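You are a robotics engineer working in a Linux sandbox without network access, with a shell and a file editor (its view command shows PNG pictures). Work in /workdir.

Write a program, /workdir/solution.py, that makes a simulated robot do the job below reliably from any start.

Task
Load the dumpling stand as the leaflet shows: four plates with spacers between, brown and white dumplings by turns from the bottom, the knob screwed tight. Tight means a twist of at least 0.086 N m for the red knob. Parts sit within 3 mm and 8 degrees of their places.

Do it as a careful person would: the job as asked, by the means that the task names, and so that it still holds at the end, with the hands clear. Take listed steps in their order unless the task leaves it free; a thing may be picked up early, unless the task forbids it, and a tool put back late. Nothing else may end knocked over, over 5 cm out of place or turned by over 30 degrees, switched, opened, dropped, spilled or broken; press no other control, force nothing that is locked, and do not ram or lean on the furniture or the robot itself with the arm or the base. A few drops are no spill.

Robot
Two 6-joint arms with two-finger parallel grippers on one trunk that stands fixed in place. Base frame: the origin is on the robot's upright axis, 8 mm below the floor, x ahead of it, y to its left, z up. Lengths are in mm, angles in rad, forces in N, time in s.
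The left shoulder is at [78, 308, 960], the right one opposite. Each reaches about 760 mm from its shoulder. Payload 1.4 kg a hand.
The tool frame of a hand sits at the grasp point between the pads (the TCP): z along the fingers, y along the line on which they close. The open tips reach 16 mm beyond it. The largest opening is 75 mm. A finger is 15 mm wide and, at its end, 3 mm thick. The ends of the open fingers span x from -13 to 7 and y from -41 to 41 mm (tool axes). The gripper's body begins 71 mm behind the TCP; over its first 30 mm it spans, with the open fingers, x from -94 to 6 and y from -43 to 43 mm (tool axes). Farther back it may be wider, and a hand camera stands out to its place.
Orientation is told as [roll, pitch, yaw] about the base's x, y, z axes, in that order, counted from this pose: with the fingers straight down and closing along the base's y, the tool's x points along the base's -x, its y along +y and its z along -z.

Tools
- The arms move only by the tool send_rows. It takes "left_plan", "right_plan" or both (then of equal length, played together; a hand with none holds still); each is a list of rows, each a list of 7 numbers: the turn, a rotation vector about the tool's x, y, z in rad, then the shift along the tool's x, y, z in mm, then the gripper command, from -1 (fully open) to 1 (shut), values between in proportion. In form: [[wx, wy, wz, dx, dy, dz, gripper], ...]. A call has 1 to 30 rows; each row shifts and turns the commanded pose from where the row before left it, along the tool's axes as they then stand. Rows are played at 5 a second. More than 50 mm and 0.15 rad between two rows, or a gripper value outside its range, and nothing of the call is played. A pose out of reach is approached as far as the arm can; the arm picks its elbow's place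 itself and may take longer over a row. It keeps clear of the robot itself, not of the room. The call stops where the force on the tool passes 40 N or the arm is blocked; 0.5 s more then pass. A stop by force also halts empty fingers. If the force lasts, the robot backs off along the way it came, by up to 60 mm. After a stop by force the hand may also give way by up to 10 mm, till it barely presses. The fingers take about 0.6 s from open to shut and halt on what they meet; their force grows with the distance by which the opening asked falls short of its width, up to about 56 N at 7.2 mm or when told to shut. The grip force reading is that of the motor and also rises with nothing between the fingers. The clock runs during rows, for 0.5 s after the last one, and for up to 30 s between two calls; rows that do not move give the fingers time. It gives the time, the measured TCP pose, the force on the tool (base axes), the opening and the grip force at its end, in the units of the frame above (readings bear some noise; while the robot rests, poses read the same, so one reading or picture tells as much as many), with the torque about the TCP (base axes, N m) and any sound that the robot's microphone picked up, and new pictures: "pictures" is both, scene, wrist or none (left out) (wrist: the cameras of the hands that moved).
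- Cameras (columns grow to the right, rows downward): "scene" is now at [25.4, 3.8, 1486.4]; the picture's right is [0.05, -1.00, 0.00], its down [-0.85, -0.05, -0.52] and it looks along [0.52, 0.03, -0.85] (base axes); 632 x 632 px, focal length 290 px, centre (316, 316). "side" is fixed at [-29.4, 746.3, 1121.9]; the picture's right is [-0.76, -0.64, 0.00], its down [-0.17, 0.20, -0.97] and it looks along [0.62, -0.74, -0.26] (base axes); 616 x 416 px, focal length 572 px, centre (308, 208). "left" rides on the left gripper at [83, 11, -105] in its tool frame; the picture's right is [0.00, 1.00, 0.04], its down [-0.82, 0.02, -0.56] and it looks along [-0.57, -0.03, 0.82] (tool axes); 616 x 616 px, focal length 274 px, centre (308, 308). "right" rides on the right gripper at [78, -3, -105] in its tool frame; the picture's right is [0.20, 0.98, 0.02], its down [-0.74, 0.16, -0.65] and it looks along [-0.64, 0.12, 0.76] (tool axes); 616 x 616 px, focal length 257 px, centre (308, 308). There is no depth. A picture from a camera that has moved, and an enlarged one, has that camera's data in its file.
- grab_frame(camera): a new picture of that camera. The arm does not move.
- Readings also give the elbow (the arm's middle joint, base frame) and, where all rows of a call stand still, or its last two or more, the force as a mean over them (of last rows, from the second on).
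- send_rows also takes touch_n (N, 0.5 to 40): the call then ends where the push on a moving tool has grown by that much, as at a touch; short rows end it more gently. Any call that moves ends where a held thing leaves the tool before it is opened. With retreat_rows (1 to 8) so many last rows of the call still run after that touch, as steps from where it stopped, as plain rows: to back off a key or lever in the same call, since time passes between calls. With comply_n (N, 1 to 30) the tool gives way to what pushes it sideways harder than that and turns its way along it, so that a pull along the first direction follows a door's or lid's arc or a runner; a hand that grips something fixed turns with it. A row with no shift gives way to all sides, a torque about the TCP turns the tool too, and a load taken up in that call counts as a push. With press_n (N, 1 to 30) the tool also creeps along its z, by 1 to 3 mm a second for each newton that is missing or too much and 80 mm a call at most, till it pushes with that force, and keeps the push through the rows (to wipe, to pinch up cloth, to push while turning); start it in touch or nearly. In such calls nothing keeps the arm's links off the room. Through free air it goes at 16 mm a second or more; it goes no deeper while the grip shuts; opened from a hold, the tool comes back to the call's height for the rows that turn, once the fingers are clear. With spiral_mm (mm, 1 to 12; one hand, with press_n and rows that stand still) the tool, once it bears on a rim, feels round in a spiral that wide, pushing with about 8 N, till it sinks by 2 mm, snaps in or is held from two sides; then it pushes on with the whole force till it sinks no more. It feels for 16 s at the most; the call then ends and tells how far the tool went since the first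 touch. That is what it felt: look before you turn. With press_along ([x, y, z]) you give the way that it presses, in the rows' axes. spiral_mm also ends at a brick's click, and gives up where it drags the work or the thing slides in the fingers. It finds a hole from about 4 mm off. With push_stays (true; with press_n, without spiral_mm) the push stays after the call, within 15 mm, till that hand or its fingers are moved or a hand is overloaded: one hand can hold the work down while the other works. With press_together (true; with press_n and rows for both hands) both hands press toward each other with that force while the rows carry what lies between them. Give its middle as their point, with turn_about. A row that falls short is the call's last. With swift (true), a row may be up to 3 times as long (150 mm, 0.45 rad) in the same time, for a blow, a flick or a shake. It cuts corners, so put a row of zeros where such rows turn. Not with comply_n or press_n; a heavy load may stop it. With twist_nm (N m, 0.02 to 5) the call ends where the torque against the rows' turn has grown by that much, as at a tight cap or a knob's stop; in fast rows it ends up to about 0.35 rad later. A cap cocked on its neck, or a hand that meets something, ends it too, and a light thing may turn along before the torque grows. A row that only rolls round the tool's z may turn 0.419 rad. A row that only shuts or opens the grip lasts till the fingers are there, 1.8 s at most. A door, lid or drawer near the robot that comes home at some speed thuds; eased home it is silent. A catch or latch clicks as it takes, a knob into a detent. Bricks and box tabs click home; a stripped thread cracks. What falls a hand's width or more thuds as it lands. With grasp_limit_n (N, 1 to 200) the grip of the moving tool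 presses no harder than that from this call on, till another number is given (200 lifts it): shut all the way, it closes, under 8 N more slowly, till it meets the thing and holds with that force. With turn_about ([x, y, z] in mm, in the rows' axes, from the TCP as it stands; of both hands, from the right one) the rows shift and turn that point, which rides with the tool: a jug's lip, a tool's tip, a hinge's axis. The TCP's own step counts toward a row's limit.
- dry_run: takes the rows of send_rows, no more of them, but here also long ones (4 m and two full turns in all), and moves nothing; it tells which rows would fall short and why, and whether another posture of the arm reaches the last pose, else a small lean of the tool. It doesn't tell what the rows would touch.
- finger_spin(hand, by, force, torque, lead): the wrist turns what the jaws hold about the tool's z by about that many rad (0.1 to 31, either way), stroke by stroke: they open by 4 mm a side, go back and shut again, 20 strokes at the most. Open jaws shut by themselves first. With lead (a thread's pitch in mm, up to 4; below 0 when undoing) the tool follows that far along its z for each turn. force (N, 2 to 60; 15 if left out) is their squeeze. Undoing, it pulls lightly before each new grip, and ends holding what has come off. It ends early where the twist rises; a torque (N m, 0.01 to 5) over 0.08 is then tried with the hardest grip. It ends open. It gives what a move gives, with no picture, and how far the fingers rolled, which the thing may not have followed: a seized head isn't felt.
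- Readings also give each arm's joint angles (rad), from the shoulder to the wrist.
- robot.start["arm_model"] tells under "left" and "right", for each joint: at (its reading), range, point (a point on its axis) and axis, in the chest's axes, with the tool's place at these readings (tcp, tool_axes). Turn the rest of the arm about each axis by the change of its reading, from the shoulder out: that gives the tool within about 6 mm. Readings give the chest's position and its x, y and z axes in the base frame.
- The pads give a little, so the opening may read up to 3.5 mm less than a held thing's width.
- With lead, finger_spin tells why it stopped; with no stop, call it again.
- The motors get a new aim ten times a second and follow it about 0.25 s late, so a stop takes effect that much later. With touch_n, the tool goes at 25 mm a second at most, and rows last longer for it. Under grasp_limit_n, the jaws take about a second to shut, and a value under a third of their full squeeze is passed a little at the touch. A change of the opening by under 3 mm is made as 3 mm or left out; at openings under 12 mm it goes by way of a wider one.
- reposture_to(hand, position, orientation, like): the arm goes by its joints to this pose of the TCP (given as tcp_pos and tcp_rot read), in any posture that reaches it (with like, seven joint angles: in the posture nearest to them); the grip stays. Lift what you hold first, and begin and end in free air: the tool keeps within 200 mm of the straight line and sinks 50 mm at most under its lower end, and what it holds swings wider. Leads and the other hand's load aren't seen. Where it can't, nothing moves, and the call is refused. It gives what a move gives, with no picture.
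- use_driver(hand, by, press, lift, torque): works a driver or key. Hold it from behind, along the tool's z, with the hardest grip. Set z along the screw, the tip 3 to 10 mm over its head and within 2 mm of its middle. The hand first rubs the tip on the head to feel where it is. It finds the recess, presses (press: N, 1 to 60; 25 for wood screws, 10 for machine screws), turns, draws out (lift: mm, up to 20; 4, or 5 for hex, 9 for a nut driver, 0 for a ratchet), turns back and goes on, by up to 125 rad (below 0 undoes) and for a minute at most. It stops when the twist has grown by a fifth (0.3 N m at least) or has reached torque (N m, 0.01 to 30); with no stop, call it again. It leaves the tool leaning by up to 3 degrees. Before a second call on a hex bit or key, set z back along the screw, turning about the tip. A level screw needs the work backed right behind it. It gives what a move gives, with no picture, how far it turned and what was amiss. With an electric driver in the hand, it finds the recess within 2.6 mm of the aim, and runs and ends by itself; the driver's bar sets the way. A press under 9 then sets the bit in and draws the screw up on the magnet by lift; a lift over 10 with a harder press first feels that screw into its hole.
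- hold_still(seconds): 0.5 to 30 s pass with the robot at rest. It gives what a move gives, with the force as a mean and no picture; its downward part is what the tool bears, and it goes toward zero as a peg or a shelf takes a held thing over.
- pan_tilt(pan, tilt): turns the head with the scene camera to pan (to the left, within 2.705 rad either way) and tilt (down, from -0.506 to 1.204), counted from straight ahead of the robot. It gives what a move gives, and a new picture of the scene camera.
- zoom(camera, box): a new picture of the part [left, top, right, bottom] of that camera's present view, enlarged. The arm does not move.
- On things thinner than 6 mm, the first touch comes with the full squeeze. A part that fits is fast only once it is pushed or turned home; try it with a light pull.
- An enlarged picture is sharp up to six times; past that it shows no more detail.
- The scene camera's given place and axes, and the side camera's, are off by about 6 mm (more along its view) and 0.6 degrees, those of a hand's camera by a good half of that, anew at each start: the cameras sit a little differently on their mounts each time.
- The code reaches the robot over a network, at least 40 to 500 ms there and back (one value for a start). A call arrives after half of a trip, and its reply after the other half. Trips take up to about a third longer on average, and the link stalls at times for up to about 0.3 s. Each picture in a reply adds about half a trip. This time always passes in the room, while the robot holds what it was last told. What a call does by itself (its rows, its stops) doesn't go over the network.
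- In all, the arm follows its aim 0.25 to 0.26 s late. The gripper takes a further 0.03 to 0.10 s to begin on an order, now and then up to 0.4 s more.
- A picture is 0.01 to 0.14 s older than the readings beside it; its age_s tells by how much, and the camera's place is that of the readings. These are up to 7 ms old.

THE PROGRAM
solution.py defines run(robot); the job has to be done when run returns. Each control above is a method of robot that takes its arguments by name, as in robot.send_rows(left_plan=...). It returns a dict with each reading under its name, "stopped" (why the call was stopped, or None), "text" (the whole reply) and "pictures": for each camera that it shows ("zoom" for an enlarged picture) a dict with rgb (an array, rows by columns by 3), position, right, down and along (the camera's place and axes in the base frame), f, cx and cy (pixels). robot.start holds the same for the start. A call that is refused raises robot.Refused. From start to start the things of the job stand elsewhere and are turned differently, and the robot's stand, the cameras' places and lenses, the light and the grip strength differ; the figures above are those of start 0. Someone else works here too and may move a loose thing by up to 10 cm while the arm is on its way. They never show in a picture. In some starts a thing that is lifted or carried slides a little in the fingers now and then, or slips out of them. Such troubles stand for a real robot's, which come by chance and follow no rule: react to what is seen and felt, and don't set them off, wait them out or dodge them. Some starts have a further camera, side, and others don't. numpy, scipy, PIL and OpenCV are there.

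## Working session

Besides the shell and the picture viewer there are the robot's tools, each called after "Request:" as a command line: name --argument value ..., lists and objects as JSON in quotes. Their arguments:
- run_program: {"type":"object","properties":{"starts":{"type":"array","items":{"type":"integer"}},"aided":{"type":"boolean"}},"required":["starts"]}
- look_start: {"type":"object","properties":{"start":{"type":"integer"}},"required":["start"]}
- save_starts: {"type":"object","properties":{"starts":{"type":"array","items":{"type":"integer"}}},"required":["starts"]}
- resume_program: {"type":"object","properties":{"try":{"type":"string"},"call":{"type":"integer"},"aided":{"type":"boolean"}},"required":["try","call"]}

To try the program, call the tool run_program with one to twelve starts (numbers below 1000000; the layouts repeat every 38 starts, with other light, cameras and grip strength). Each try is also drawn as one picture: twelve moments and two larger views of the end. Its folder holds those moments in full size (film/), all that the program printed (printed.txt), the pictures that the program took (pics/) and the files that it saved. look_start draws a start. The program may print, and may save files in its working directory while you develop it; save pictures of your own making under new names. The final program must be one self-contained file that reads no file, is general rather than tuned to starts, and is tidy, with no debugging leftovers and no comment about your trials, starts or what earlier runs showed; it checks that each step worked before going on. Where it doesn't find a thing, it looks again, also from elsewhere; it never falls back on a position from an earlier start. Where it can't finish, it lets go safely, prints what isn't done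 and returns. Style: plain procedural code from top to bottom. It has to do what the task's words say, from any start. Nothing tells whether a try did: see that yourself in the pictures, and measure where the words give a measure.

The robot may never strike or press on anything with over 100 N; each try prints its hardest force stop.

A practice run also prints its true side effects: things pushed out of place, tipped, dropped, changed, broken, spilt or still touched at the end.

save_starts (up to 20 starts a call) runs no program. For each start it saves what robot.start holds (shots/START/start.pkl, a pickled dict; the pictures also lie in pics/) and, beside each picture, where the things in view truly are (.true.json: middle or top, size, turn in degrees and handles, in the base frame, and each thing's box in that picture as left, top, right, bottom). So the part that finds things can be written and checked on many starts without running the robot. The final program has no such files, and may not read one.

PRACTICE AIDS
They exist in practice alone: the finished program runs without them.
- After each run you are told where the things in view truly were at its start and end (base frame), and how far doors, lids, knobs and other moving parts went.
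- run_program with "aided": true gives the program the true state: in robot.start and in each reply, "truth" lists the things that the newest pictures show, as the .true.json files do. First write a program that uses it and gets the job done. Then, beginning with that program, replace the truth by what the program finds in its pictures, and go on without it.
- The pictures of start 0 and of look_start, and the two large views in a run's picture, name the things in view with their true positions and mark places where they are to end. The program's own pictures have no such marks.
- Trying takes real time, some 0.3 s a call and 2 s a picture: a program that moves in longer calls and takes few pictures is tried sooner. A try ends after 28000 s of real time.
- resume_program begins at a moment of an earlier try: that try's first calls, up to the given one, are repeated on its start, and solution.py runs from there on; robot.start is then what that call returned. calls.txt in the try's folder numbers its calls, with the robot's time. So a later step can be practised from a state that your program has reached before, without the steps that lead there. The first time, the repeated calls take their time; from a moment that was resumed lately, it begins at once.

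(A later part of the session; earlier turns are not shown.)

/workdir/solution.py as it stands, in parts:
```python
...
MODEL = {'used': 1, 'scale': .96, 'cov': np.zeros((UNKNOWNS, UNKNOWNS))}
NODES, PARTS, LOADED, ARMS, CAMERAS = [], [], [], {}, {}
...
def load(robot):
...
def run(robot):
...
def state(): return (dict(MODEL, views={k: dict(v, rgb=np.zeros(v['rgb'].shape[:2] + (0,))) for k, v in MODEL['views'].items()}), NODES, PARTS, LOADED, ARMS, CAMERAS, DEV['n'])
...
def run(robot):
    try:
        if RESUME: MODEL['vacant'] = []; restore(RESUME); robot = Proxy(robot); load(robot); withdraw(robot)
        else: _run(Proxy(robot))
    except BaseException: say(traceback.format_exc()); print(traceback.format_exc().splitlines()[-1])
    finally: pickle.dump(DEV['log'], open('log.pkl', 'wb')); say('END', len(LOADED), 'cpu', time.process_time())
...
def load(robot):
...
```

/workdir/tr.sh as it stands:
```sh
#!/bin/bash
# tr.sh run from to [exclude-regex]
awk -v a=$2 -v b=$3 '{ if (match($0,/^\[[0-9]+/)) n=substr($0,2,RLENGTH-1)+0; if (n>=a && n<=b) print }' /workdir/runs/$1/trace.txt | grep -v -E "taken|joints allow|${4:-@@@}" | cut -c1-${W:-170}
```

```bash
cd /workdir && cat src/3_vision.py
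```

```text
# ---------------------------------------------------------------- seeing

def outline(kind, eye, step):
    """Points and tangents of the edges that a full-size part shows to an eye given in its frame."""
    points, tangents = [], []
    for centre, profile in PROFILES[kind]:
        e = eye - centre
        away, facing = norm(e[:2]), bearing(e)
        slopes = np.diff(np.array(profile)[:, :2], axis=0)
        for i, (r, z, mark) in enumerate(profile[:-1]):
            if mark and (mark < 3 or e[2] > .3 * away):
                a = np.linspace(0, 2 * np.pi, int(np.clip(2 * np.pi * r / step, 16, 120)), endpoint=False)
                below, above = (dz * (away * np.cos(a) - r) > dr * (e[2] - z) for dr, dz in slopes[i - 1:i + 1])
                shows = (below ^ above, below | above, below & above)[mark - 1]
                if mark == 3 and slopes[i - 1, 1] < 0:
                    t = slopes[i - 1, 1] / (z - e[2])
                    shows &= abs((1 - t) * r * np.exp(1j * a) + t * away) < profile[i - 1][0] - 1
                a = facing + a[shows]
                points.append(centre + np.c_[r * np.cos(a), r * np.sin(a), z + 0 * a])
                tangents.append(np.c_[-np.sin(a), np.cos(a), 0 * a])
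            dr, dz = slopes[i]
            if dz > .5 and abs(r + dr * (e[2] - z) / dz) < away:
                n = max(1, int(np.hypot(dr, dz) / step))
                t = (np.arange(n) + .5) / n
                for a in facing + np.array([1, -1]) * np.arccos((r + dr * (e[2] - z) / dz) / away):
                    points.append(centre + np.c_[(r + t * dr) * np.cos(a), (r + t * dr) * np.sin(a), z + t * dz])
                    tangents.append(np.tile([dr * np.cos(a), dr * np.sin(a), dz], (n, 1)) / np.hypot(dr, dz))
    points, tangents = np.vstack(points), np.vstack(tangents)
    own = {'plate': SOLIDS['plate'][1:2], 'knob': SOLIDS['knob'], 'stand': SOLIDS['stand'][1:]}.get(kind, [])
    free = ~hidden(eye, points, [(np.eye(4), body) for body in own], -1)
    return points[free], tangents[free]


def hidden(eye, points, bodies, margin):
    """Which of the points are hidden from the eye by the bodies, each given with its inverse pose."""
    result = np.zeros(len(points), bool)
    for back, body in bodies:
        start = apply(back, eye)
        rays = apply(back, points) - start
        nearest = np.clip(rays @ (body['centre'] - start) / (rays ** 2).sum(1), 0, 1)
        near = norm(start + nearest[:, None] * rays - body['centre'], axis=1) < body['reach'] + margin
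        if near.any():
            rate = rays[near] @ body['planes'][:, :3].T + 1e-9
            t = (margin - body['planes'] @ np.r_[start, 1]) / rate
            result[near] |= np.where(rate < 0, t, 0).max(1) < np.where(rate > 0, t, 1).min(1)
    return result


def project(picture, points):
    return [picture['cx'], picture['cy']] + picture['f'] * points[..., :2] / np.maximum(points[..., 2:], 1)


def sample(image, pixels):
    return cv2.remap(image, np.clip(pixels - .5, -9, 2000).astype(np.float32), None, cv2.INTER_LINEAR)


def normals(picture, T, points, tangents):
    pixels = project(picture, apply(T, points))
    along = project(picture, apply(T, points + .01 * tangents)) - pixels
    return pixels, along[:, ::-1] * [-1, 1] / (norm(along, axis=1, keepdims=True) + 1e-12)


def edge_score(picture, pixels, across, blur):
    """How well each column of pixels lies on edges that run the right way."""
    if blur not in picture:
        gx, gy = (cv2.Sobel(picture['smooth'], cv2.CV_32F, i, 1 - i) / 8 for i in (1, 0))
        xx, xy, yy = (gx * gx).sum(2), (gx * gy).sum(2), (gy * gy).sum(2)
        picture[blur] = cv2.GaussianBlur(np.dstack([xx - yy, 2 * xy]) / (xx + yy + 40)[..., None], (0, 0), blur)
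    way = np.c_[across[:, 0] ** 2 - across[:, 1] ** 2, 2 * across.prod(1)]
    return np.einsum('nkc,nc->k', sample(picture[blur], pixels), way) / len(way)


def nearest_edges(picture, pixels, across, reach):
    """The distance across the outline to the picture's edge at each pixel, and that edge's strength."""
    k = np.arange(-np.ceil(reach) - 1, np.ceil(reach) + 1.01, .5)
    line = pixels[:, None] + k[:, None] * across[:, None]
    along = (across[:, ::-1] * [1, -1])[:, None]
    colours = sum(sample(picture['smooth'], line + side * along) for side in (-1.5, 0, 1.5)) / 3
    g = norm(colours[:, 2:] - colours[:, :-2], axis=2)
    k = k[2:-2]
    peaks = (g[:, 1:-1] >= g[:, :-2]) & (g[:, 1:-1] > g[:, 2:])
    j = (peaks * np.sqrt(g[:, 1:-1]) * np.exp(-.5 * (k / reach) ** 2)).argmax(1)
    before, peak, after = (g[np.arange(len(j)), j + i] for i in range(3))
    return k[j] + .25 * (before - after) / np.minimum(before - 2 * peak + after, -1e-6), peak * peaks.any(1)


def blockers(picture, part):
    bodies = [(inv(sized(where(other))), body) for other in known_parts() if other is not part
              for body in SOLIDS[other['kind']]]
    return bodies + picture['arms']


def match(picture, part):
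    """Fits a part's outline. Gives the shares of it on edges and in view, how far it had to move, and the fit."""
    camera, kind, scale = picture['camera'], part['kind'], MODEL['scale']
    T = inv(where(camera)) @ where(part)
    size = picture['rgb'].shape[1::-1]
    pixel = norm(apply(T, [0, 0, HEIGHT[kind] / 2])) / picture['f']
    squash = np.eye(3)
    if kind == 'dumpling' and part['state'] == 'held':
        squash -= (1 - part['on']['gap'] / 2 / RADIUS[kind] / scale) * np.outer(*[part['pose'][1, :3]] * 2)
    eye = inv(squash) @ inv(T)[:3, 3] / scale
    points, tangents = np.array(outline(kind, eye, np.clip(2 * pixel, 1, 3))) @ squash
    ahead = apply(sized(T), points)
    pixels = project(picture, ahead)
    seen = (pixels > 6).all(1) & (pixels < np.subtract(size, 6)).all(1) & (ahead[:, 2] > 30)
    if seen.sum() > 12:
        seen[seen] = ~hidden(where(camera)[:3, 3], apply(where(camera), ahead[seen]), blockers(picture, part), 1)
    if seen.sum() <= 12 or seen.mean() < .12 or RADIUS[kind] < 5 * pixel or kind == 'plate' and eye[2] < -5:
        return 0, 0, 0, None
    points, tangents = points[seen], tangents[seen]

    # The variables: the part's pose against the camera, the common scale, and a swelling of this outline alone.
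    G = np.vstack([sensitivity(part) - adjoint(inv(T)) @ sensitivity(camera), np.eye(1, UNKNOWNS),
                   np.zeros(UNKNOWNS)])
    noise = np.hypot(ROUGHNESS[kind], .3 * pixel)
    own = np.r_[[.6 * noise] * 3, [.5 * noise / max(RADIUS[kind], HEIGHT[kind])] * 3, 1e-4,
                .003 + .7 * noise / RADIUS[kind]]
    prior = G @ MODEL['cov'] @ G.T + np.diag(own ** 2)
    swell = points - [0, 0, MIDDLE[kind]]
    flow = np.dstack([np.tile(axis, (len(points), 1)) for axis in np.eye(3)]
                     + [np.cross(axis, scale * points) for axis in np.eye(3)] + [points, swell])

    def predict(step):
        moved = T @ motion(step)
        shape = (scale + step[6]) * points + step[7] * swell
        pixels, across = normals(picture, moved, shape, tangents)
        v, dv = apply(moved, shape)[..., None], moved[:3, :3] @ flow
        slope = picture['f'] * (dv[:, :2] - v[:, :2] * dv[:, 2:] / v[:, 2:]) / v[:, 2:]
        return pixels, across, slope, np.einsum('nc,nck->nk', across, slope)

    step = np.zeros(8)
    pixels, across, slope, A = predict(step)
    spread = np.sqrt(((A @ prior) * A).sum(1).mean())
    root, best, width = np.linalg.cholesky(prior), np.zeros(8), 1.7
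    while width * spread > 1.5:
        draws = best + width * np.vstack([np.zeros(8), RNG.normal(size=(500, 8))])
        few = slice(None, None, len(points) // 120 + 1)
        moved = pixels[few, None] + (slope[few] @ root @ (draws - best).T).transpose(0, 2, 1)
        score = edge_score(picture, moved, across[few], 3 if width * spread > 6 else 1.5)
        best = draws[(score - .003 * (draws ** 2).sum(1)).argmax()]
        step, width = root @ best, width / 3
        pixels, across, slope, A = predict(step)
    sigma = noise / pixel
    for reach in np.array([4, 3, 2.5, 2, 1.5]) + 1.5 * sigma:
        offsets, strength = nearest_edges(picture, pixels, across, reach)
        offsets = np.clip(offsets, -2 * reach, 2 * reach)
        target, miss = offsets + A @ step, offsets
        for _ in range(3):
            weight = (strength > 4) / (1 + (3 * miss / reach) ** 2) ** 2 / sigma ** 2
            weight *= min(.5, np.sqrt(3 / len(points)))
            information = A.T @ (A * weight[:, None])
            step = np.linalg.solve(inv(prior) + information, A.T @ (weight * target))
            miss = target - A @ step
        pixels, across, slope, A = predict(step)
    quality = np.mean((abs(miss) < .5 + 1.2 * sigma) & (strength > 6))
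    surprise = step @ np.linalg.solve(prior, step)
    trace('fit', picture, part, pixels, quality, surprise, seen.mean(), spread, step)
    return quality * (surprise < 30), seen.mean(), surprise, (G, prior, information, step)


def fit(picture, part, least=.55):
    """Refines the model by a part's outline, and weighs up how far the picture bears the part out."""
    quality, share, _, result = match(picture, part)
    part['doubts'] = np.clip(part['doubts'] + 4 * share * (.5 - quality), 0, 3)
    if quality >= least:
        absorb(*result)
        part['seen'] = True
    return quality >= least


def confirmed(part):
    return part['seen'] and part['doubts'] < .5


def seek(picture, node, moves, group):
    """Makes that one of the moves of a node with which a group of parts fits the picture best."""
    start, scores = node['pose'], []
    for move in moves:
        node['pose'] = start @ move
        quality, share, surprise = np.array([match(picture, part)[:3] for part in group]).T
        weights = share * [RADIUS[part['kind']] for part in group]
        scores.append(quality * np.exp(-surprise / 60) @ weights / (weights.sum() + 5))
    node['pose'] = start @ moves[np.argmax(scores)]
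    trace('seek', node, scores)


def prepare(name, picture):
    arms = [(inv(where(arm['on']) @ arm['frames'][joint]), body) for side, arm in ARMS.items()
            for joint, body in arm_solids(side, arm['gap'])[:3 if side == name else None]]
    return dict(picture, camera=CAMERAS[name], arms=arms,
                smooth=cv2.GaussianBlur(picture['rgb'].astype(np.float32), (0, 0), .8))


def orient(picture):
    """Finds roughly how a camera on an arm that is not yet calibrated is turned."""
    camera = picture['camera']
    rays, across = [], []
    for part in known_parts():
        T = sized(inv(where(camera)) @ where(part))
        points, tangents = outline(part['kind'], inv(T)[:3, 3], 8)
        rays.append(apply(T, points)[::2])
        across.append(normals(picture, T, points, tangents)[1][::2])
    rays, across = np.vstack(rays), np.vstack(across)
    free = ~hidden(where(camera)[:3, 3], apply(where(camera), rays), picture['arms'], 3)
    best = np.zeros(3)
    for blur, step, n in ((3, .014, 11), (1.5, .005, 3)):
        turns = best + step * np.array(list(itertools.product(range(-n, n + 1), repeat=3)))
        scores = [edge_score(picture, project(picture, (rays[free] @ Rotation.from_rotvec(some).as_matrix())
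                                              .transpose(1, 0, 2)), across[free], blur)
                  for some in np.array_split(turns, 20)]
        best = turns[np.concatenate(scores).argmax()]
    G = sensitivity(camera)[3:]
    absorb(G, G @ MODEL['cov'] @ G.T, np.eye(3) / .015 ** 2, best)


def study(picture):
    """Fits all known parts in a picture, the large and near ones first."""
    G = sensitivity(picture['camera'])[3:]
    if np.trace(G @ MODEL['cov'] @ G.T) > .045 ** 2:
        orient(picture)
    eye = where(picture['camera'])[:3, 3]
    for part in sorted(known_parts(), key=lambda p: norm(where(p)[:3, 3] - eye) / RADIUS[p['kind']]):
        fit(picture, part)
    trace('look', picture)


def colour_mask(picture, colour):
    r, g, b = np.moveaxis(picture['smooth'] + 5, 2, 0)
    light = np.percentile(g, 90)
    return {'red': (r > 2 * g) & (r > 1.8 * b),
            'black': (np.maximum(r, g) < .45 * light) & (r < 1.35 * g) & (g < 1.3 * r),
            'brown': (r > 1.15 * g) & (r < 2.2 * g) & (g < .7 * light),
            'white': (g > .6 * light) & (b > .6 * r) & (g < 1.2 * r),
            'green': (g > 1.2 * r) & (g > 1.4 * b)}[colour].astype(np.float32)


def on_board(picture, pixels, height):
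    """Where the rays through the pixels pass that height over the board, in the board's frame."""
    T = inv(where(MODEL['board'])) @ where(picture['camera'])
    rays = np.c_[(pixels - [picture['cx'], picture['cy']]) / picture['f'], np.ones(len(pixels))] @ T[:3, :3].T
    return T[:3, 3] + rays * (height - T[2, 3]) / rays[:, 2:]


def resting_poses(kind):
    """The ways in which a full-size part can lie, with its middle over the origin, as far as its outline tells."""
    if kind == 'plate':
        return [turn(2, a * DEG) for a in range(0, 120, 8)]
    if kind in ('stand', 'dumpling'):
        return [shift(0, 0, TRAY_FLOOR * (kind == 'dumpling'))]
    height, tip, ways = {'knob': (14.8, 80, range(0, 360, 20)), 'spacer': (9, 90, range(-80, 81, 20))}[kind]
    return [np.eye(4)] + [shift(0, 0, height) @ turn(2, a * DEG) @ turn(1, tip * DEG) @ shift(0, 0, -MIDDLE[kind])
                          for a in ways]


def pleat_score(picture, pose):
    """How well the ripples of light on a dumpling run toward its tip, if it has that pose."""
    T = sized(inv(where(picture['camera'])) @ pose)
    heights, a = np.linspace(6, 29, 10)[:, None], np.arange(0, 360, 3) * DEG
    radii = np.interp(heights, *np.array(BUN)[1:-1, 1::-1].T)
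    points = np.dstack([radii * np.cos(a), radii * np.sin(a), heights + 0 * a])
    facing = (points - [0, 0, 12]) @ inv(T)[:3, 3] > 5.5 * norm(inv(T)[:3, 3])
    light = np.where(facing, np.log(sample(picture['smooth'], project(picture, apply(T, points))).sum(2) + 20), np.nan)
    ripples = np.nan_to_num(np.tanh(25 * (2 * light - np.roll(light, 3, 1) - np.roll(light, -3, 1))))
    return (ripples[3:] * ripples[:-3]).sum() / 100


def find_axis(picture, part):
    """Tips an upright dumpling over in the model if its pleats clearly show that it leans or lies."""
    poses = [shift(*middle(part)) @ turn(2, a * DEG) @ turn(1, tip * DEG)
             @ shift(0, 0, -MIDDLE['dumpling'] * MODEL['scale'])
             for tip in (30, 60, 90, 110, 130) for a in range(0, 360, 12)]
    scores = [pleat_score(picture, T) for T in poses]
    trace('axis', part, pleat_score(picture, where(part)), max(scores), poses[np.argmax(scores)])
    if max(scores) > pleat_score(picture, where(part)) + .3:
        attach(part, part['on'], inv(where(part['on'])) @ poses[np.argmax(scores)], [3, 3, 3, .15, .15, .05])


def pose_scores(picture, spots, T, points, tangents, blur):
    view = inv(where(picture['camera'])) @ where(MODEL['board'])
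    across = normals(picture, view @ shift(*spots.mean(0)) @ T, points, tangents)[1]
    rays = apply(view @ T, points)[:, None]
    return np.concatenate([edge_score(picture, project(picture, rays + some @ view[:3, :3].T), across, blur)
                           for some in np.array_split(spots, len(spots) // 4000 + 1)])


def candidates(picture, kind, colour, floor, farthest):
    """Places in a picture where such a part may lie on a floor: (score, pose on the board, picture)."""
    eye = (inv(where(MODEL['board'])) @ where(picture['camera']))[:3, 3]
    rows, columns = np.mgrid[:picture['rgb'].shape[0]:2, :picture['rgb'].shape[1]:2]
    spots = on_board(picture, np.c_[columns.ravel(), rows.ravel()] + .5, floor + MIDDLE[kind]) - [0, 0, MIDDLE[kind]]
    width = min(RADIUS[kind], 20) * picture['f'] / np.median(norm(spots - eye, axis=1))
    if colour == 'steel':
        sizes, rim = [.94, .98, 1.02, 1.06], rings([(RADIUS[kind], MIDDLE[kind])])
        likely = np.max([pose_scores(picture, spots, sized(np.eye(4)), size * rim, np.cross([0, 0, .02], rim), 1.5)
                         for size in sizes], axis=0) - .22
    else:
        sizes, mask = [1], colour_mask(picture, colour)
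        inner, outer = (cv2.GaussianBlur(mask, (0, 0), k * width)[::2, ::2].ravel() for k in (.5, 2))
        edges = pose_scores(picture, spots, sized(np.eye(4)), *outline(kind, eye - np.median(spots, axis=0), 3), 3)
        likely = (inner > .6) * (edges + (inner - outer) / 2) - .15
    peaks = (likely > 0) & (likely == cv2.dilate(likely.reshape(rows.shape), np.ones((int(width) | 1,) * 2)).ravel())
    within = norm(spots[:, :2] - on_rod(0)[:2], axis=1) < 62 if floor else spots[:, 0] < farthest
    found = []
    for peak in spots[peaks & within & (spots[:, 0] > 170) & (abs(spots[:, 1]) < 750)]:
        near = spots[norm(spots - peak, axis=1) < MIDDLE[kind]]
        tries = []
        for rest, size in itertools.product(resting_poses(kind), sizes):
            points, tangents = outline(kind, apply(inv(rest), eye - peak), 2 + RADIUS[kind] / 10)
            scores = pose_scores(picture, near, sized(rest), size * points, tangents, 1.5)
            tries.append((scores.max() - .03 * lean_of(rest), shift(*near[scores.argmax()]) @ rest, picture))
            if len(tries) >= len(sizes) and max(t[0] for t in tries) < .12:
                break
        found.append(max(tries, key=lambda t: t[0]))
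    return found


def find_missing(pictures):
    """Looks for the missing parts on the board, and for small ones also on the top plate."""
    for kind, colour in dict.fromkeys((part['kind'], part['colour']) for part in parts(state='missing')):
        floors = [0] + [plate['pose'][2, 3] + 4 for plate in tiers()[-1:] if kind != 'plate']
        farthest = max(part['home'][0] + 115 if 'home' in part else 830
                       for part in parts(kind=kind, state='missing') + [MODEL['stand']])
        found = [entry for picture in pictures for floor in floors
                 for entry in candidates(picture, kind, colour, floor, farthest)]
        for score, pose, picture in sorted(found, key=lambda entry: -entry[0]):
            wanted = parts(kind=kind, colour=colour, state='missing')
            if not wanted or score < (.35 if colour == 'white' else .2):
                break
            part = wanted[0]
            rest = [3, 3, 3, .08, .08, .15] if kind == 'dumpling' or 'home' in part else [3, 3, .2, .003, .003, .15]
            attach(part, MODEL['board'], pose, np.abs(adjoint(inv(pose) * [1, 1, 1, 0])) @ rest)
            taken = [(middle(other), 1.4 * min(RADIUS[kind], RADIUS[other['kind']], 20)) for other in known_parts()]
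            taken += [(middle(other), 55) for other in parts(kind='plate', state='loose')]
            taken += [(point, 11) for point in MODEL['vacant'] if picture['camera'] is CAMERAS['scene']]
            apart = all(norm(middle(part) - point) > radius for point, radius in taken)
            if apart and kind == 'dumpling':
                find_axis(picture, part)
            if apart and fit(picture, part, {'steel': .55, 'white': .75}.get(colour, .65)):
                part.update(state='loose', doubts=0)
                part.setdefault('home', np.r_[middle(part)[:2], TRAY_FLOOR * (kind == 'dumpling')])
            trace('candidate', part, score, apart)


def find_tray(pictures):
    """Points on the rim of the tray, whose green lining lies round the dumplings."""
    green = []
    for picture in pictures:
        mask = cv2.morphologyEx(colour_mask(picture, 'green'), cv2.MORPH_OPEN, np.ones((5, 5)))
        green.append(on_board(picture, np.argwhere(mask)[::5, ::-1], 8)[:, :2])
    green = np.vstack(green)
    dumplings = [middle(part)[:2] for part in parts(kind='dumpling', state='loose')]
    green = green[norm(green - np.median(dumplings, axis=0), axis=1) < 260] if dumplings else []
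    if len(green) > 500:
        centre, size, angle = cv2.minAreaRect(green.astype(np.float32))
        corners = cv2.boxPoints((centre, np.add(size, 8), angle))
        rim = np.vstack([np.linspace(a, b, 50) for a, b in zip(corners, np.roll(corners, 1, 0))])
        MODEL['tray'] = np.c_[rim, np.full(len(rim), TRAY_RIM)]
```

```bash
cd /workdir && W=190 ./tr.sh 054_start63 310 360 "TRUTH (brown|white)|axis|cand" | head -80
```

```text
[310 580s] look left behold<pick s=0.980 14 
[311 582s]   drive left 1 [ 0  1  0  0 -1  1] [-0.  -1.7 -0.   0.   7.1  1.6] F [-1.6, 0.4, 2.1] gap 32.50
[311 582s]  settle pick<fetch left 1 [0.47 0.89 0.13]
[313 586s] TRUTH steamer plate (538.0, 142.0, 764.0, 0, 96.0)
[313 586s] NOTE gap 17.50 17.65 34.30
[314 588s] TRUTH steamer plate (537.0, 144.0, 791.0, 1, 96.0)
[314 588s]   drive left 5 [ 1 -1 -1  1 -1  1] [ -3.3  -3.7   1.6 -10.5  -0.4  -1.4] F [-1.4, -0.1, -2.6] gap 17.50
[315 588s] seek pl3 [0.43 0.51 0.58 0.68 0.8  0.79 0.67 0.58 0.48]
[315 588s] look left pick<fetch s=0.980 16 pl3*:0.88/1(-0.5 -0.1 0.6|0.1 2.3)
[315 588s] NOTE hold 5.93 [-50.21  -1.  ] tilt 53.37
[316 596s] TRUTH steamer plate (478.0, -217.0, 975.0, 1, 105.0)
[316 596s]   drive left 28 [ 1  1 -1 -1 -1 -1] [ -1.8 -11.9  17.5  -9.7  -0.4  -1.6] F [-2.2, 2.6, -1.6] gap 17.50
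[317 596s] look left sight<start_on_rod s=0.980 8 pl3*:0.90/0(-0.0 -0.1 0.0|0.1 -0.5) st4:0.86/17(5.5 3.2 0.1|0.0 0.6)
[318 596s] look right sight<start_on_rod s=0.980 8 pl3*:0.82/5(-0.6 1.1 0.6|0.2 0.2)
[319 598s] TRUTH steamer plate (479.0, -216.0, 955.0, 0, 105.0)
[319 598s]   drive left 1 [ 0 -1  1 -1  1 -1] [ 8.9 -3.2 -9.6 -3.8  1.3  1.2] F [3.8, -3.9, -0.1] gap 17.50
[320 600s] TRUTH steamer plate (483.0, -216.0, 971.0, 2, 106.0)
[320 600s]   drive left 1 [ 0  0 -1  0  1 -1] [ -0.    9.5  12.6 -21.5   2.7  -0.8] F [-0.7, 1.1, -1.2] gap 17.50
[321 601s] TRUTH steamer plate (483.0, -216.0, 963.0, 1, 106.0)
[321 601s]   drive left 1 [ 0  1  0 -1  0  0] [ 0.  -1.6 -0.  -1.1  0.  -0. ] F [-0.4, 1.2, -0.9] gap 17.50
[321 601s]  settle start_on_rod<thread left 3 [ 0.23 -0.13  1.39]
[322 601s] look left sight<start_on_rod s=0.980 2 pl3*:0.85/0(-0.1 -0.4 -0.1|0.1 -0.4)
[323 601s] look right sight<start_on_rod s=0.980 3 pl3*:0.80/3(0.3 -0.6 0.5|0.2 0.3)
[324 604s] TRUTH steamer plate (482.0, -216.0, 961.0, 1, 107.0)
[324 604s]   drive left 1 [ 0  0  1  0  0 -1] [ 0.  -0.   4.6 -0.   0.   0.4] F [0.4, -1.8, -0.4] gap 17.50
[325 605s] TRUTH steamer plate (482.0, -215.0, 954.0, 0, 107.0)
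[325 605s]   drive left 1 [0 1 0 0 0 0] [ -0.   -4.1 -13.6   0.    0.   -0. ] F [-0.4, 2.5, -1.1] gap 17.50
[326 607s] TRUTH steamer plate (483.0, -217.0, 961.0, 1, 106.0)
[326 607s]   drive left 1 [ 0 -1  0 -1 -1  1] [-0.  -6.2 38.1 -5.4 -0.8  3.8] F [0.3, -0.3, -0.6] gap 17.50
[327 608s] TRUTH steamer plate (482.0, -215.0, 955.0, 0, 106.0)
[327 608s]   drive left 1 [ 0 -1  1  0  0 -1] [-0.  -3.   0.2 -0.  -0.   2.3] F [3.0, -4.2, 0.3] gap 17.50
[328 610s] TRUTH steamer plate (482.0, -215.0, 956.0, 0, 106.0)
[328 610s]   drive left 1 [ 0 -1  0  0 -1  1] [-0.  -0.9 -6.4  0.  -1.5  2.5] F [2.6, -3.1, -0.5] gap 17.50
[328 610s]  settle start_on_rod<thread left 5 [-0.2  -0.12  1.26]
[329 612s] TRUTH steamer plate (483.0, -217.0, 954.0, 1, 106.0)
[329 612s]   drive left 5 [0 1 0 0 0 0] [-0.  17.2  0.  12.9  6.2 -0. ] F [-2.3, 2.0, 2.0] gap 17.50
[329 612s] NOTE dip -3.55 [ 0.67 -0.84]
[330 614s] TRUTH steamer plate (484.0, -218.0, 971.0, 2, 106.0)
[330 614s]   drive left 5 [ 0 -1  0  0  0  0] [-0.  -2.4 18.7  0.   0.  -0. ] F [2.2, -3.0, 0.2] gap 17.50
[331 615s] TRUTH steamer plate (482.0, -214.0, 956.0, 0, 106.0)
[331 615s]   drive left 1 [ 0  0  1  0  0 -1] [ -0.   -0.  -10.9   7.1   0.    1.6] F [2.7, -4.2, 0.3] gap 17.50
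[332 616s] TRUTH steamer plate (482.0, -214.0, 957.0, 1, 106.0)
[332 616s]   drive left 1 [ 0 -1  0 -1 -1  1] [ 0.  -4.6  0.  -5.2 -3.7 -2.2] F [0.2, -0.7, -1.5] gap 17.50
[333 618s] TRUTH steamer plate (482.0, -215.0, 963.0, 1, 105.0)
[333 618s]   drive left 1 [ 0  0 -1  0 -1  0] [-0.   0.   3.2 -8.5  2.4  0. ] F [-1.8, 1.8, -2.5] gap 17.50
[333 618s]  settle start_on_rod<thread left 3 [ 0.38  0.22 -1.34]
[334 618s] look left sight<start_on_rod s=0.980 2 pl3*:0.85/0(-0.0 -0.1 -0.0|0.1 -0.1)
[335 618s] look right sight<start_on_rod s=0.980 3 pl3*:0.78/2(0.1 -0.2 -0.4|0.1 0.3)
[336 621s] TRUTH steamer plate (482.0, -217.0, 963.0, 1, 105.0)
[336 621s]   drive left 1 [ 0  1  0  0 -1  0] [ 0.   6.6 -0.  15.5  1.1  0. ] F [-2.1, 1.8, -1.5] gap 17.50
[337 622s] TRUTH steamer plate (482.0, -216.0, 954.0, 1, 105.0)
[337 622s]   drive left 1 [ 0  0  1 -1  0  1] [-0.  -0.  -7.8  8.4  0.   0.4] F [1.3, -1.4, 0.4] gap 17.50
[338 623s] TRUTH steamer plate (482.0, -216.0, 957.0, 1, 105.0)
[338 623s]   drive left 1 [ 0 -1  0  0  0  0] [ -0.   -1.5  13.2 -14.5   0.   -0. ] F [2.8, -4.8, 0.0] gap 17.50
[338 623s]  settle start_on_rod<thread left 3 [-0.21 -0.13 -0.72]
[339 625s] TRUTH steamer plate (482.0, -216.0, 947.0, 0, 105.0)
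[339 625s]   drive left 5 [0 1 0 0 0 0] [ -0.   10.  -12.6  14.5   0.    0. ] F [-0.2, -0.8, 0.5] gap 17.50
[339 625s] NOTE dip -9.26 [0.14 0.12]
[340 629s] TRUTH stand foot (484.0, -218.0, 849.0, 1, 66.0)
[340 629s] TRUTH black spacer (483.0, -218.0, 805.0, 1, -146.0)
[340 629s] TRUTH steamer plate (486.0, -218.0, 940.0, 3, 106.0)
[340 629s]   drive left 11 [-1 -1  1 -1  1 -1] [ -2.3  18.9  30.7 -11.3  -7.4  -0.5] F [0.8, -0.7, 2.2] gap 17.50
[340 629s] NOTE lowered 117.18
[341 631s] TRUTH stand foot (483.0, -217.0, 848.0, 1, 66.0)
[341 631s] TRUTH black spacer (482.0, -217.0, 805.0, 1, -146.0)
[341 631s] TRUTH steamer plate (485.0, -218.0, 940.0, 3, 105.0)
[341 631s]   drive left 5 [ 0 -1  0  0  0  0] [-0.  -1.2 -6.3 -9.9  0.  -0. ] F [-1.8, 0.4, -1.6] gap 17.50
[342 631s] look left sight<lower_on_rod s=0.980 7 pl3*:0.84/0(-0.0 0.0 -0.0|0.1 0.0)
[343 631s] look right sight<lower_on_rod s=0.981 6 pl3*:0.80/2(-0.1 -0.4 -0.5|0.1 0.1)
[344 636s] TRUTH stand foot (486.0, -219.0, 849.0, 3, 66.0)
[344 636s] TRUTH black spacer (484.0, -218.0, 806.0, 3, -146.0)
[344 636s] TRUTH steamer plate (490.0, -220.0, 940.0, 5, 105.0)
[344 636s]   drive left 10 [ 1  1  1 -1 -1  1] [-4.7 28.8  8.2 18.7  8.5 -2.7] F [-2.8, 2.7, 3.5] gap 17.50
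[344 636s] NOTE lowered 113.06
[345 638s] TRUTH stand foot (486.0, -219.0, 849.0, 3, 67.0)
[345 638s]   drive left 5 [ 0 -1  0  0  0  0] [ 0.  -2.5  7.  -8.2 -0.  -0. ] F [0.5, -1.5, 0.8] gap 17.50
[346 638s] look left sight<lower_on_rod s=0.981 5 pl3*:0.88/0(0.0 0.1 0.1|0.1 -0.1) st4:0.78/15(1.1 -1.2 -0.3|0.8 -0.0)
[347 638s] look right sight<lower_on_rod s=0.981 6 pl3*:0.81/1(0.0 0.1 -0.1|0.2 0.1) st4:0.42/1
[348 642s] TRUTH stand foot (487.0, -219.0, 849.0, 3, 67.0)
[348 642s] TRUTH steamer plate (491.0, -220.0, 941.0, 4, 105.0)
```

```bash
cd /workdir && ls runs/054_start63/pics | head -14; ls runs/054_start63/pics | wc -l; head -12 runs/054_start63/calls.txt | cut -c1-150; ls *.py *.sh; W=190 ./tr.sh 054_start60 255 285 "TRUTH (brown|white)|axis|cand|look" | head -60
```

```text
000_left.json
000_left.png
000_right.json
000_right.png
000_scene.json
000_scene.png
000_side.json
000_side.png
001_scene.json
001_scene.png
005_zoom.json
005_zoom.png
006_zoom.json
006_zoom.png
814
1 1.5 s pan_tilt
2 8.5 s send_rows
3 12.0 s send_rows
4 12.6 s zoom
5 13.2 s zoom
6 13.9 s zoom
7 14.6 s zoom
8 15.2 s zoom
9 35.4 s send_rows
10 35.8 s grab_frame
11 40.1 s send_rows
12 40.5 s grab_frame
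an.py
ba1.py
base.py
cal1.py
cal2.py
cal3.py
dev.py
dims.py
drift.py
ed.py
fake.py
fin.py
fin2.py
fin3.py
final.sh
fk.py
fl.py
fs.py
gs.py
kin.py
kn.sh
mk.sh
mont.py
mr.py
rel.py
replay.py
sm.sh
solution.py
sv.py
t1.py
t10.py
t2.py
t3.py
t4.py
t5.py
t6.py
t7.py
t8.py
t9.py
tr.sh
vis0.py
x1.py
[255 410s]   drive left 1 [0 0 0 1 1 0] [ -0.    6.5   0.  -19.8   0.5  -0. ] F [-0.6, 0.0, -0.7] gap 32.30
[256 411s]   drive left 1 [ 0  1  0 -1  0  0] [-0.   1.8  0.  -6.2 -0.   0. ] F [-1.8, 1.4, 1.3] gap 32.30
[256 411s]  settle pick<fetch left 3 [ 0.49 -0.32  0.26]
[258 414s] NOTE gap 16.70 17.60 25.60
[259 416s] TRUTH black spacer (435.0, 141.0, 783.0, 0, -104.0)
[259 416s]   drive left 6 [ 1 -1 -1  1 -1  1] [-0.2 -0.7  7.3 -6.7  1.5 -1.6] F [1.3, -0.5, -2.8] gap 16.70
[260 416s] NOTE hold 10.66 [-2.51 -1.  ] tilt 55.74
[261 421s] TRUTH black spacer (581.0, 80.0, 965.0, 2, -83.0)
[261 421s]   drive left 18 [ 1  1 -1  1 -1 -1] [-0.4 -5.4 -6.2  8.5  1.3  3.3] F [-2.9, 1.0, 0.2] gap 16.70
[264 423s] TRUTH black spacer (584.0, 79.0, 958.0, 2, -82.0)
[264 423s]   drive left 1 [ 0  1  0 -1  1 -1] [ 0.  -0.6 -0.   7.   0.5  1.7] F [-0.9, 1.1, 0.4] gap 16.70
[265 424s] TRUTH black spacer (584.0, 82.0, 957.0, 2, -81.0)
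[265 424s]   drive left 1 [0 0 0 1 1 0] [ 0.   0.   0.  -0.7 -8.7  0. ] F [1.0, -0.2, 0.0] gap 16.70
[265 424s]  settle start_on_rod<thread left 2 [-0.34 -0.39 -1.38]
[268 426s] TRUTH black spacer (584.0, 81.0, 953.0, 2, -82.0)
[268 426s]   drive left 1 [ 0  0  1 -1 -1  1] [ 0.  -0.   3.3 -2.4 -0.3  0.3] F [-0.1, -0.3, 1.0] gap 16.70
[268 426s]  settle start_on_rod<thread left 1 [-0.28  0.17 -0.84]
[269 428s] TRUTH black spacer (583.0, 81.0, 932.0, 1, -82.0)
[269 428s]   drive left 5 [0 1 0 0 0 0] [ -0.   -3.8 -10.    9.4   0.    0. ] F [-0.9, 0.6, 0.1] gap 16.70
[269 428s] NOTE dip -17.37 [-0.84  0.79]
[270 431s] TRUTH stand foot (590.0, 73.0, 841.0, 4, 169.0)
[270 431s] TRUTH black spacer (594.0, 70.0, 933.0, 2, -83.0)
[270 431s]   drive left 10 [ 1  1  1 -1 -1  1] [ 7.1 16.4 21.6 45.4 10.1 -2.6] F [-2.3, -1.4, 4.0] gap 16.70
[270 431s] NOTE lowered 136.62
[271 433s] TRUTH stand foot (589.0, 72.0, 841.0, 4, 170.0)
[271 433s] TRUTH black spacer (594.0, 69.0, 933.0, 3, -83.0)
[271 433s]   drive left 5 [ 0 -1  0  0  0  0] [ 0.  -3.7  0.   0.   7.   0. ] F [1.2, -1.5, 1.6] gap 16.70
[272 433s] TRUTH stand foot (589.0, 72.0, 841.0, 4, 169.0)
[274 437s] TRUTH stand foot (590.0, 70.0, 841.0, 3, 172.0)
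[274 437s] TRUTH black spacer (595.0, 68.0, 933.0, 3, -83.0)
[274 437s]   drive left 10 [1 1 1 1 1 1] [ 8.2 25.5  4.2 50.9 14.9  0.3] F [-2.7, -1.6, 6.6] gap 16.70
[274 437s] NOTE lowered 136.86
[275 439s] TRUTH black spacer (594.0, 67.0, 933.0, 3, -83.0)
[275 439s]   drive left 5 [ 0 -1  0  0  0  0] [ 0.  -1.8 -0.   6.7  0.   0. ] F [0.5, -1.0, 1.2] gap 16.70
[276 439s] TRUTH black spacer (594.0, 68.0, 933.0, 3, -83.0)
[278 443s] TRUTH stand foot (591.0, 69.0, 841.0, 3, 174.0)
[278 443s] TRUTH black spacer (596.0, 67.0, 933.0, 3, -83.0)
[278 443s]   drive left 10 [ 1  1 -1  1  1 -1] [ 6.7 25.8  7.9 41.6 13.2  5. ] F [-4.7, 0.3, 4.4] gap 16.70
[278 443s] NOTE lowered 136.54
[279 445s] TRUTH stand foot (590.0, 69.0, 841.0, 2, 176.0)
[279 445s] TRUTH black spacer (593.0, 68.0, 927.0, 3, -83.0)
[279 445s]   drive left 5 [ 0 -1  0  0  0  0] [  0.   -7.2  -8.4 -14.3  -0.   -0. ] F [0.3, -2.0, 0.4] gap 16.70
[282 446s] TRUTH stand foot (589.0, 69.0, 840.0, 1, 177.0)
[282 446s] TRUTH black spacer (592.0, 68.0, 925.0, 3, -83.0)
[283 448s] TRUTH stand foot (587.0, 70.0, 840.0, 0, 177.0)
[283 448s] TRUTH black spacer (587.0, 70.0, 795.0, 0, -65.0)
[284 451s]   drive left 10 [-1 -1  1  1  1 -1] [ -5.8 -13.5 -13.6   0.6  -6.3  -4.9] F [1.4, -0.6, -0.1] gap 25.50
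[285 455s]   drive left 13 [ 1  1 -1  1 -1  1] [ -6.  -15.1 -10.5   0.7  -9.1   2.1] F [-1.5, -0.9, -0.2] gap 74.80
```

```bash
cd /workdir && cat replay.py; cat ed.py; cat mk.sh; grep -h "NOTE lowered" runs/04[0-9]_*/trace.txt runs/05[0-4]_*/trace.txt | awk '{v=$5; if (v>7) print}' | head -20; grep -l -E "NOTE lowered ([0-9]{2,}|[7-9])\." runs/0[3-5]*/trace.txt
```

```text
import pickle,glob,sys,re,os,cv2,numpy as np
sys.path.insert(0,'/tmp')
import sol as S
S.trace=lambda *a:None
def frames(d,want,base=None,first=0):
    """yields (call, label, picture) with the model as it stood, for looks whose trace line matches want"""
    log=pickle.load(open(d+'/log.pkl','rb'))
    files=sorted(glob.glob(d+'/pics/*.png'),key=lambda f:int(os.path.basename(f).split('_')[0]))
    calls=[i+first for i,(n,k,r) in enumerate(log) if i and r.get('pictures')]
    fn=dict(zip(calls[::-1],files[::-1]))
    looks={int(m[1]):m[2] for l in open(d+'/trace.txt') for m in [re.match(r'\[(\d+) \d+s\] look (\w+ \S+)',l)] if m}
    cs=sorted(int(f[-8:-4]) for f in glob.glob(d+'/c*.pkl'))
    for a,b in zip(cs,cs[1:]+[9999]):
        ns=[n for n in looks if a<n<=b and re.search(want,looks[n]) and 'inspect' not in looks[n]]+[n for n in looks if a-2<n<=a and re.search(want,looks[n]) and 'inspect' in looks[n]]
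        for n in ns:
            S.restore(f'{d}/c{a:04d}.pkl')
            for i in range(a+1,n):
                if 'left_tcp_pos' in log[i-first][2]: S.take_readings(log[i-first][2])
            name,kw,r=log[n-first]; p=dict(list(r['pictures'].values())[0],rgb=cv2.imread(fn[n])[...,::-1].copy())
            pic=S.prepare(kw['camera'],p); S.study(pic)
            yield n,looks[n],pic
G='/workdir/src/1_geometry.py'; M='/workdir/src/2_model.py'; V='/workdir/src/3_vision.py'; O='/workdir/src/4_motion.py'; K='/workdir/src/5_task.py'; D='/workdir/src/9_dev.py'
def sub(f,a,b):
    s=open(f).read(); assert s.count(a)==1,(f,a,s.count(a)); open(f,'w').write(s.replace(a,b))
def redef(f,name,new):
    import re
    s=open(f).read(); a=s.index('\ndef '+name+'(')+1; m=re.search(r'\n\n\n\S',s[a:]); b=a+m.start()+1 if m else len(s)
    open(f,'w').write(s[:a]+new.lstrip('\n')+s[b:] if new else s[:a]+s[b+2:])
#!/bin/sh
cat /workdir/src/[1-9]_*.py "$@" > /workdir/solution.py
[319 498s] NOTE lowered 138.45
[323 504s] NOTE lowered 136.69
[327 509s] NOTE lowered 137.16
[270 431s] NOTE lowered 136.62
[274 437s] NOTE lowered 136.86
[278 443s] NOTE lowered 136.54
[340 629s] NOTE lowered 117.18
[344 636s] NOTE lowered 113.06
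[348 642s] NOTE lowered 113.90
runs/037_start18/trace.txt
runs/044_start38/trace.txt
runs/054_start60/trace.txt
runs/054_start63/trace.txt
```

```bash
cd /workdir && cat > rp.py <<'EOF'
# exact replay of a try up to a call; dumps the model state after that call
import sys,os,glob,pickle,cv2,importlib.util,numpy as np
d='/workdir/runs/'+sys.argv[1]; N=int(sys.argv[2])
os.makedirs('/tmp/rp'+sys.argv[1],exist_ok=True); os.chdir('/tmp/rp'+sys.argv[1])
spec=importlib.util.spec_from_file_location('S',d+'/solution.py'); S=importlib.util.module_from_spec(spec); spec.loader.exec_module(S)
log=pickle.load(open(d+'/log.pkl','rb'))
files=sorted([f for f in glob.glob(d+'/pics/*.png') if not os.path.basename(f).startswith('000_')],key=lambda f:int(os.path.basename(f).split('_')[0]))
calls=[i for i,(n,k,r) in enumerate(log) if i and r.get('pictures')]
fn=dict(zip(calls[::-1],files[::-1])); print(len(calls),len(files))
rd=lambda f: cv2.imread(f)[...,::-1].copy()
class R:
    class Refused(Exception): pass
    def __init__(s):
        r=log[0][2]; s.start=dict(r,pictures={c:dict(p,rgb=rd(f'{d}/pics/000_{c}.png')) for c,p in r['pictures'].items()}); s.n=0
    def __getattr__(s,name):
        def call(**kw):
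            if s.n==N:
                f=sys._getframe(); hold=None
                while f:
                    hold=f.f_locals.get('hold',hold); f=f.f_back
                S.MODEL['hold']=hold
                for side,arm in S.ARMS.items(): arm['aim']=s.aims[side]
                pickle.dump(S.state(),open(f'{d}/r{N:04d}.pkl','wb')); print('dumped',hold); os._exit(0)
            s.n+=1; n,k,r=log[s.n]; s.aims={side:arm['aim'] for side,arm in S.ARMS.items()}
            if n!=name: print('diverged',s.n,n,name); os._exit(1)
            return dict(r,pictures={c:dict(p,rgb=rd(fn[s.n])) for c,p in r.get('pictures',{}).items()})
        return call
S.run(R())
EOF
(time python3 -u rp.py 054_start60 270) 2>&1 | head -5 & (python3 -u rp.py 054_start63 340) & wait; tail -2 /tmp/rp054_start60/trace.txt; tail -2 /tmp/rp054_start63/trace.txt
```

```text
403 403
454 454
dumped [np.float64(-0.04388927301327894), np.float64(-0.017453292519943295)]

real	0m35.486s
user	0m34.619s
dumped [np.float64(-0.8763849636864544), np.float64(-0.017453292519943295)]
[270 431s]   drive left 10 [ 1  1  1 -1 -1  1] [ 7.1 16.4 21.6 45.4 10.1 -2.6] F [-2.3, -1.4, 4.0] gap 16.70
[270 431s] NOTE lowered 136.62
[340 629s]   drive left 11 [-1 -1  1 -1  1 -1] [ -2.3  18.9  30.7 -11.3  -7.4  -0.5] F [0.8, -0.7, 2.2] gap 17.50
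[340 629s] NOTE lowered 117.18
```

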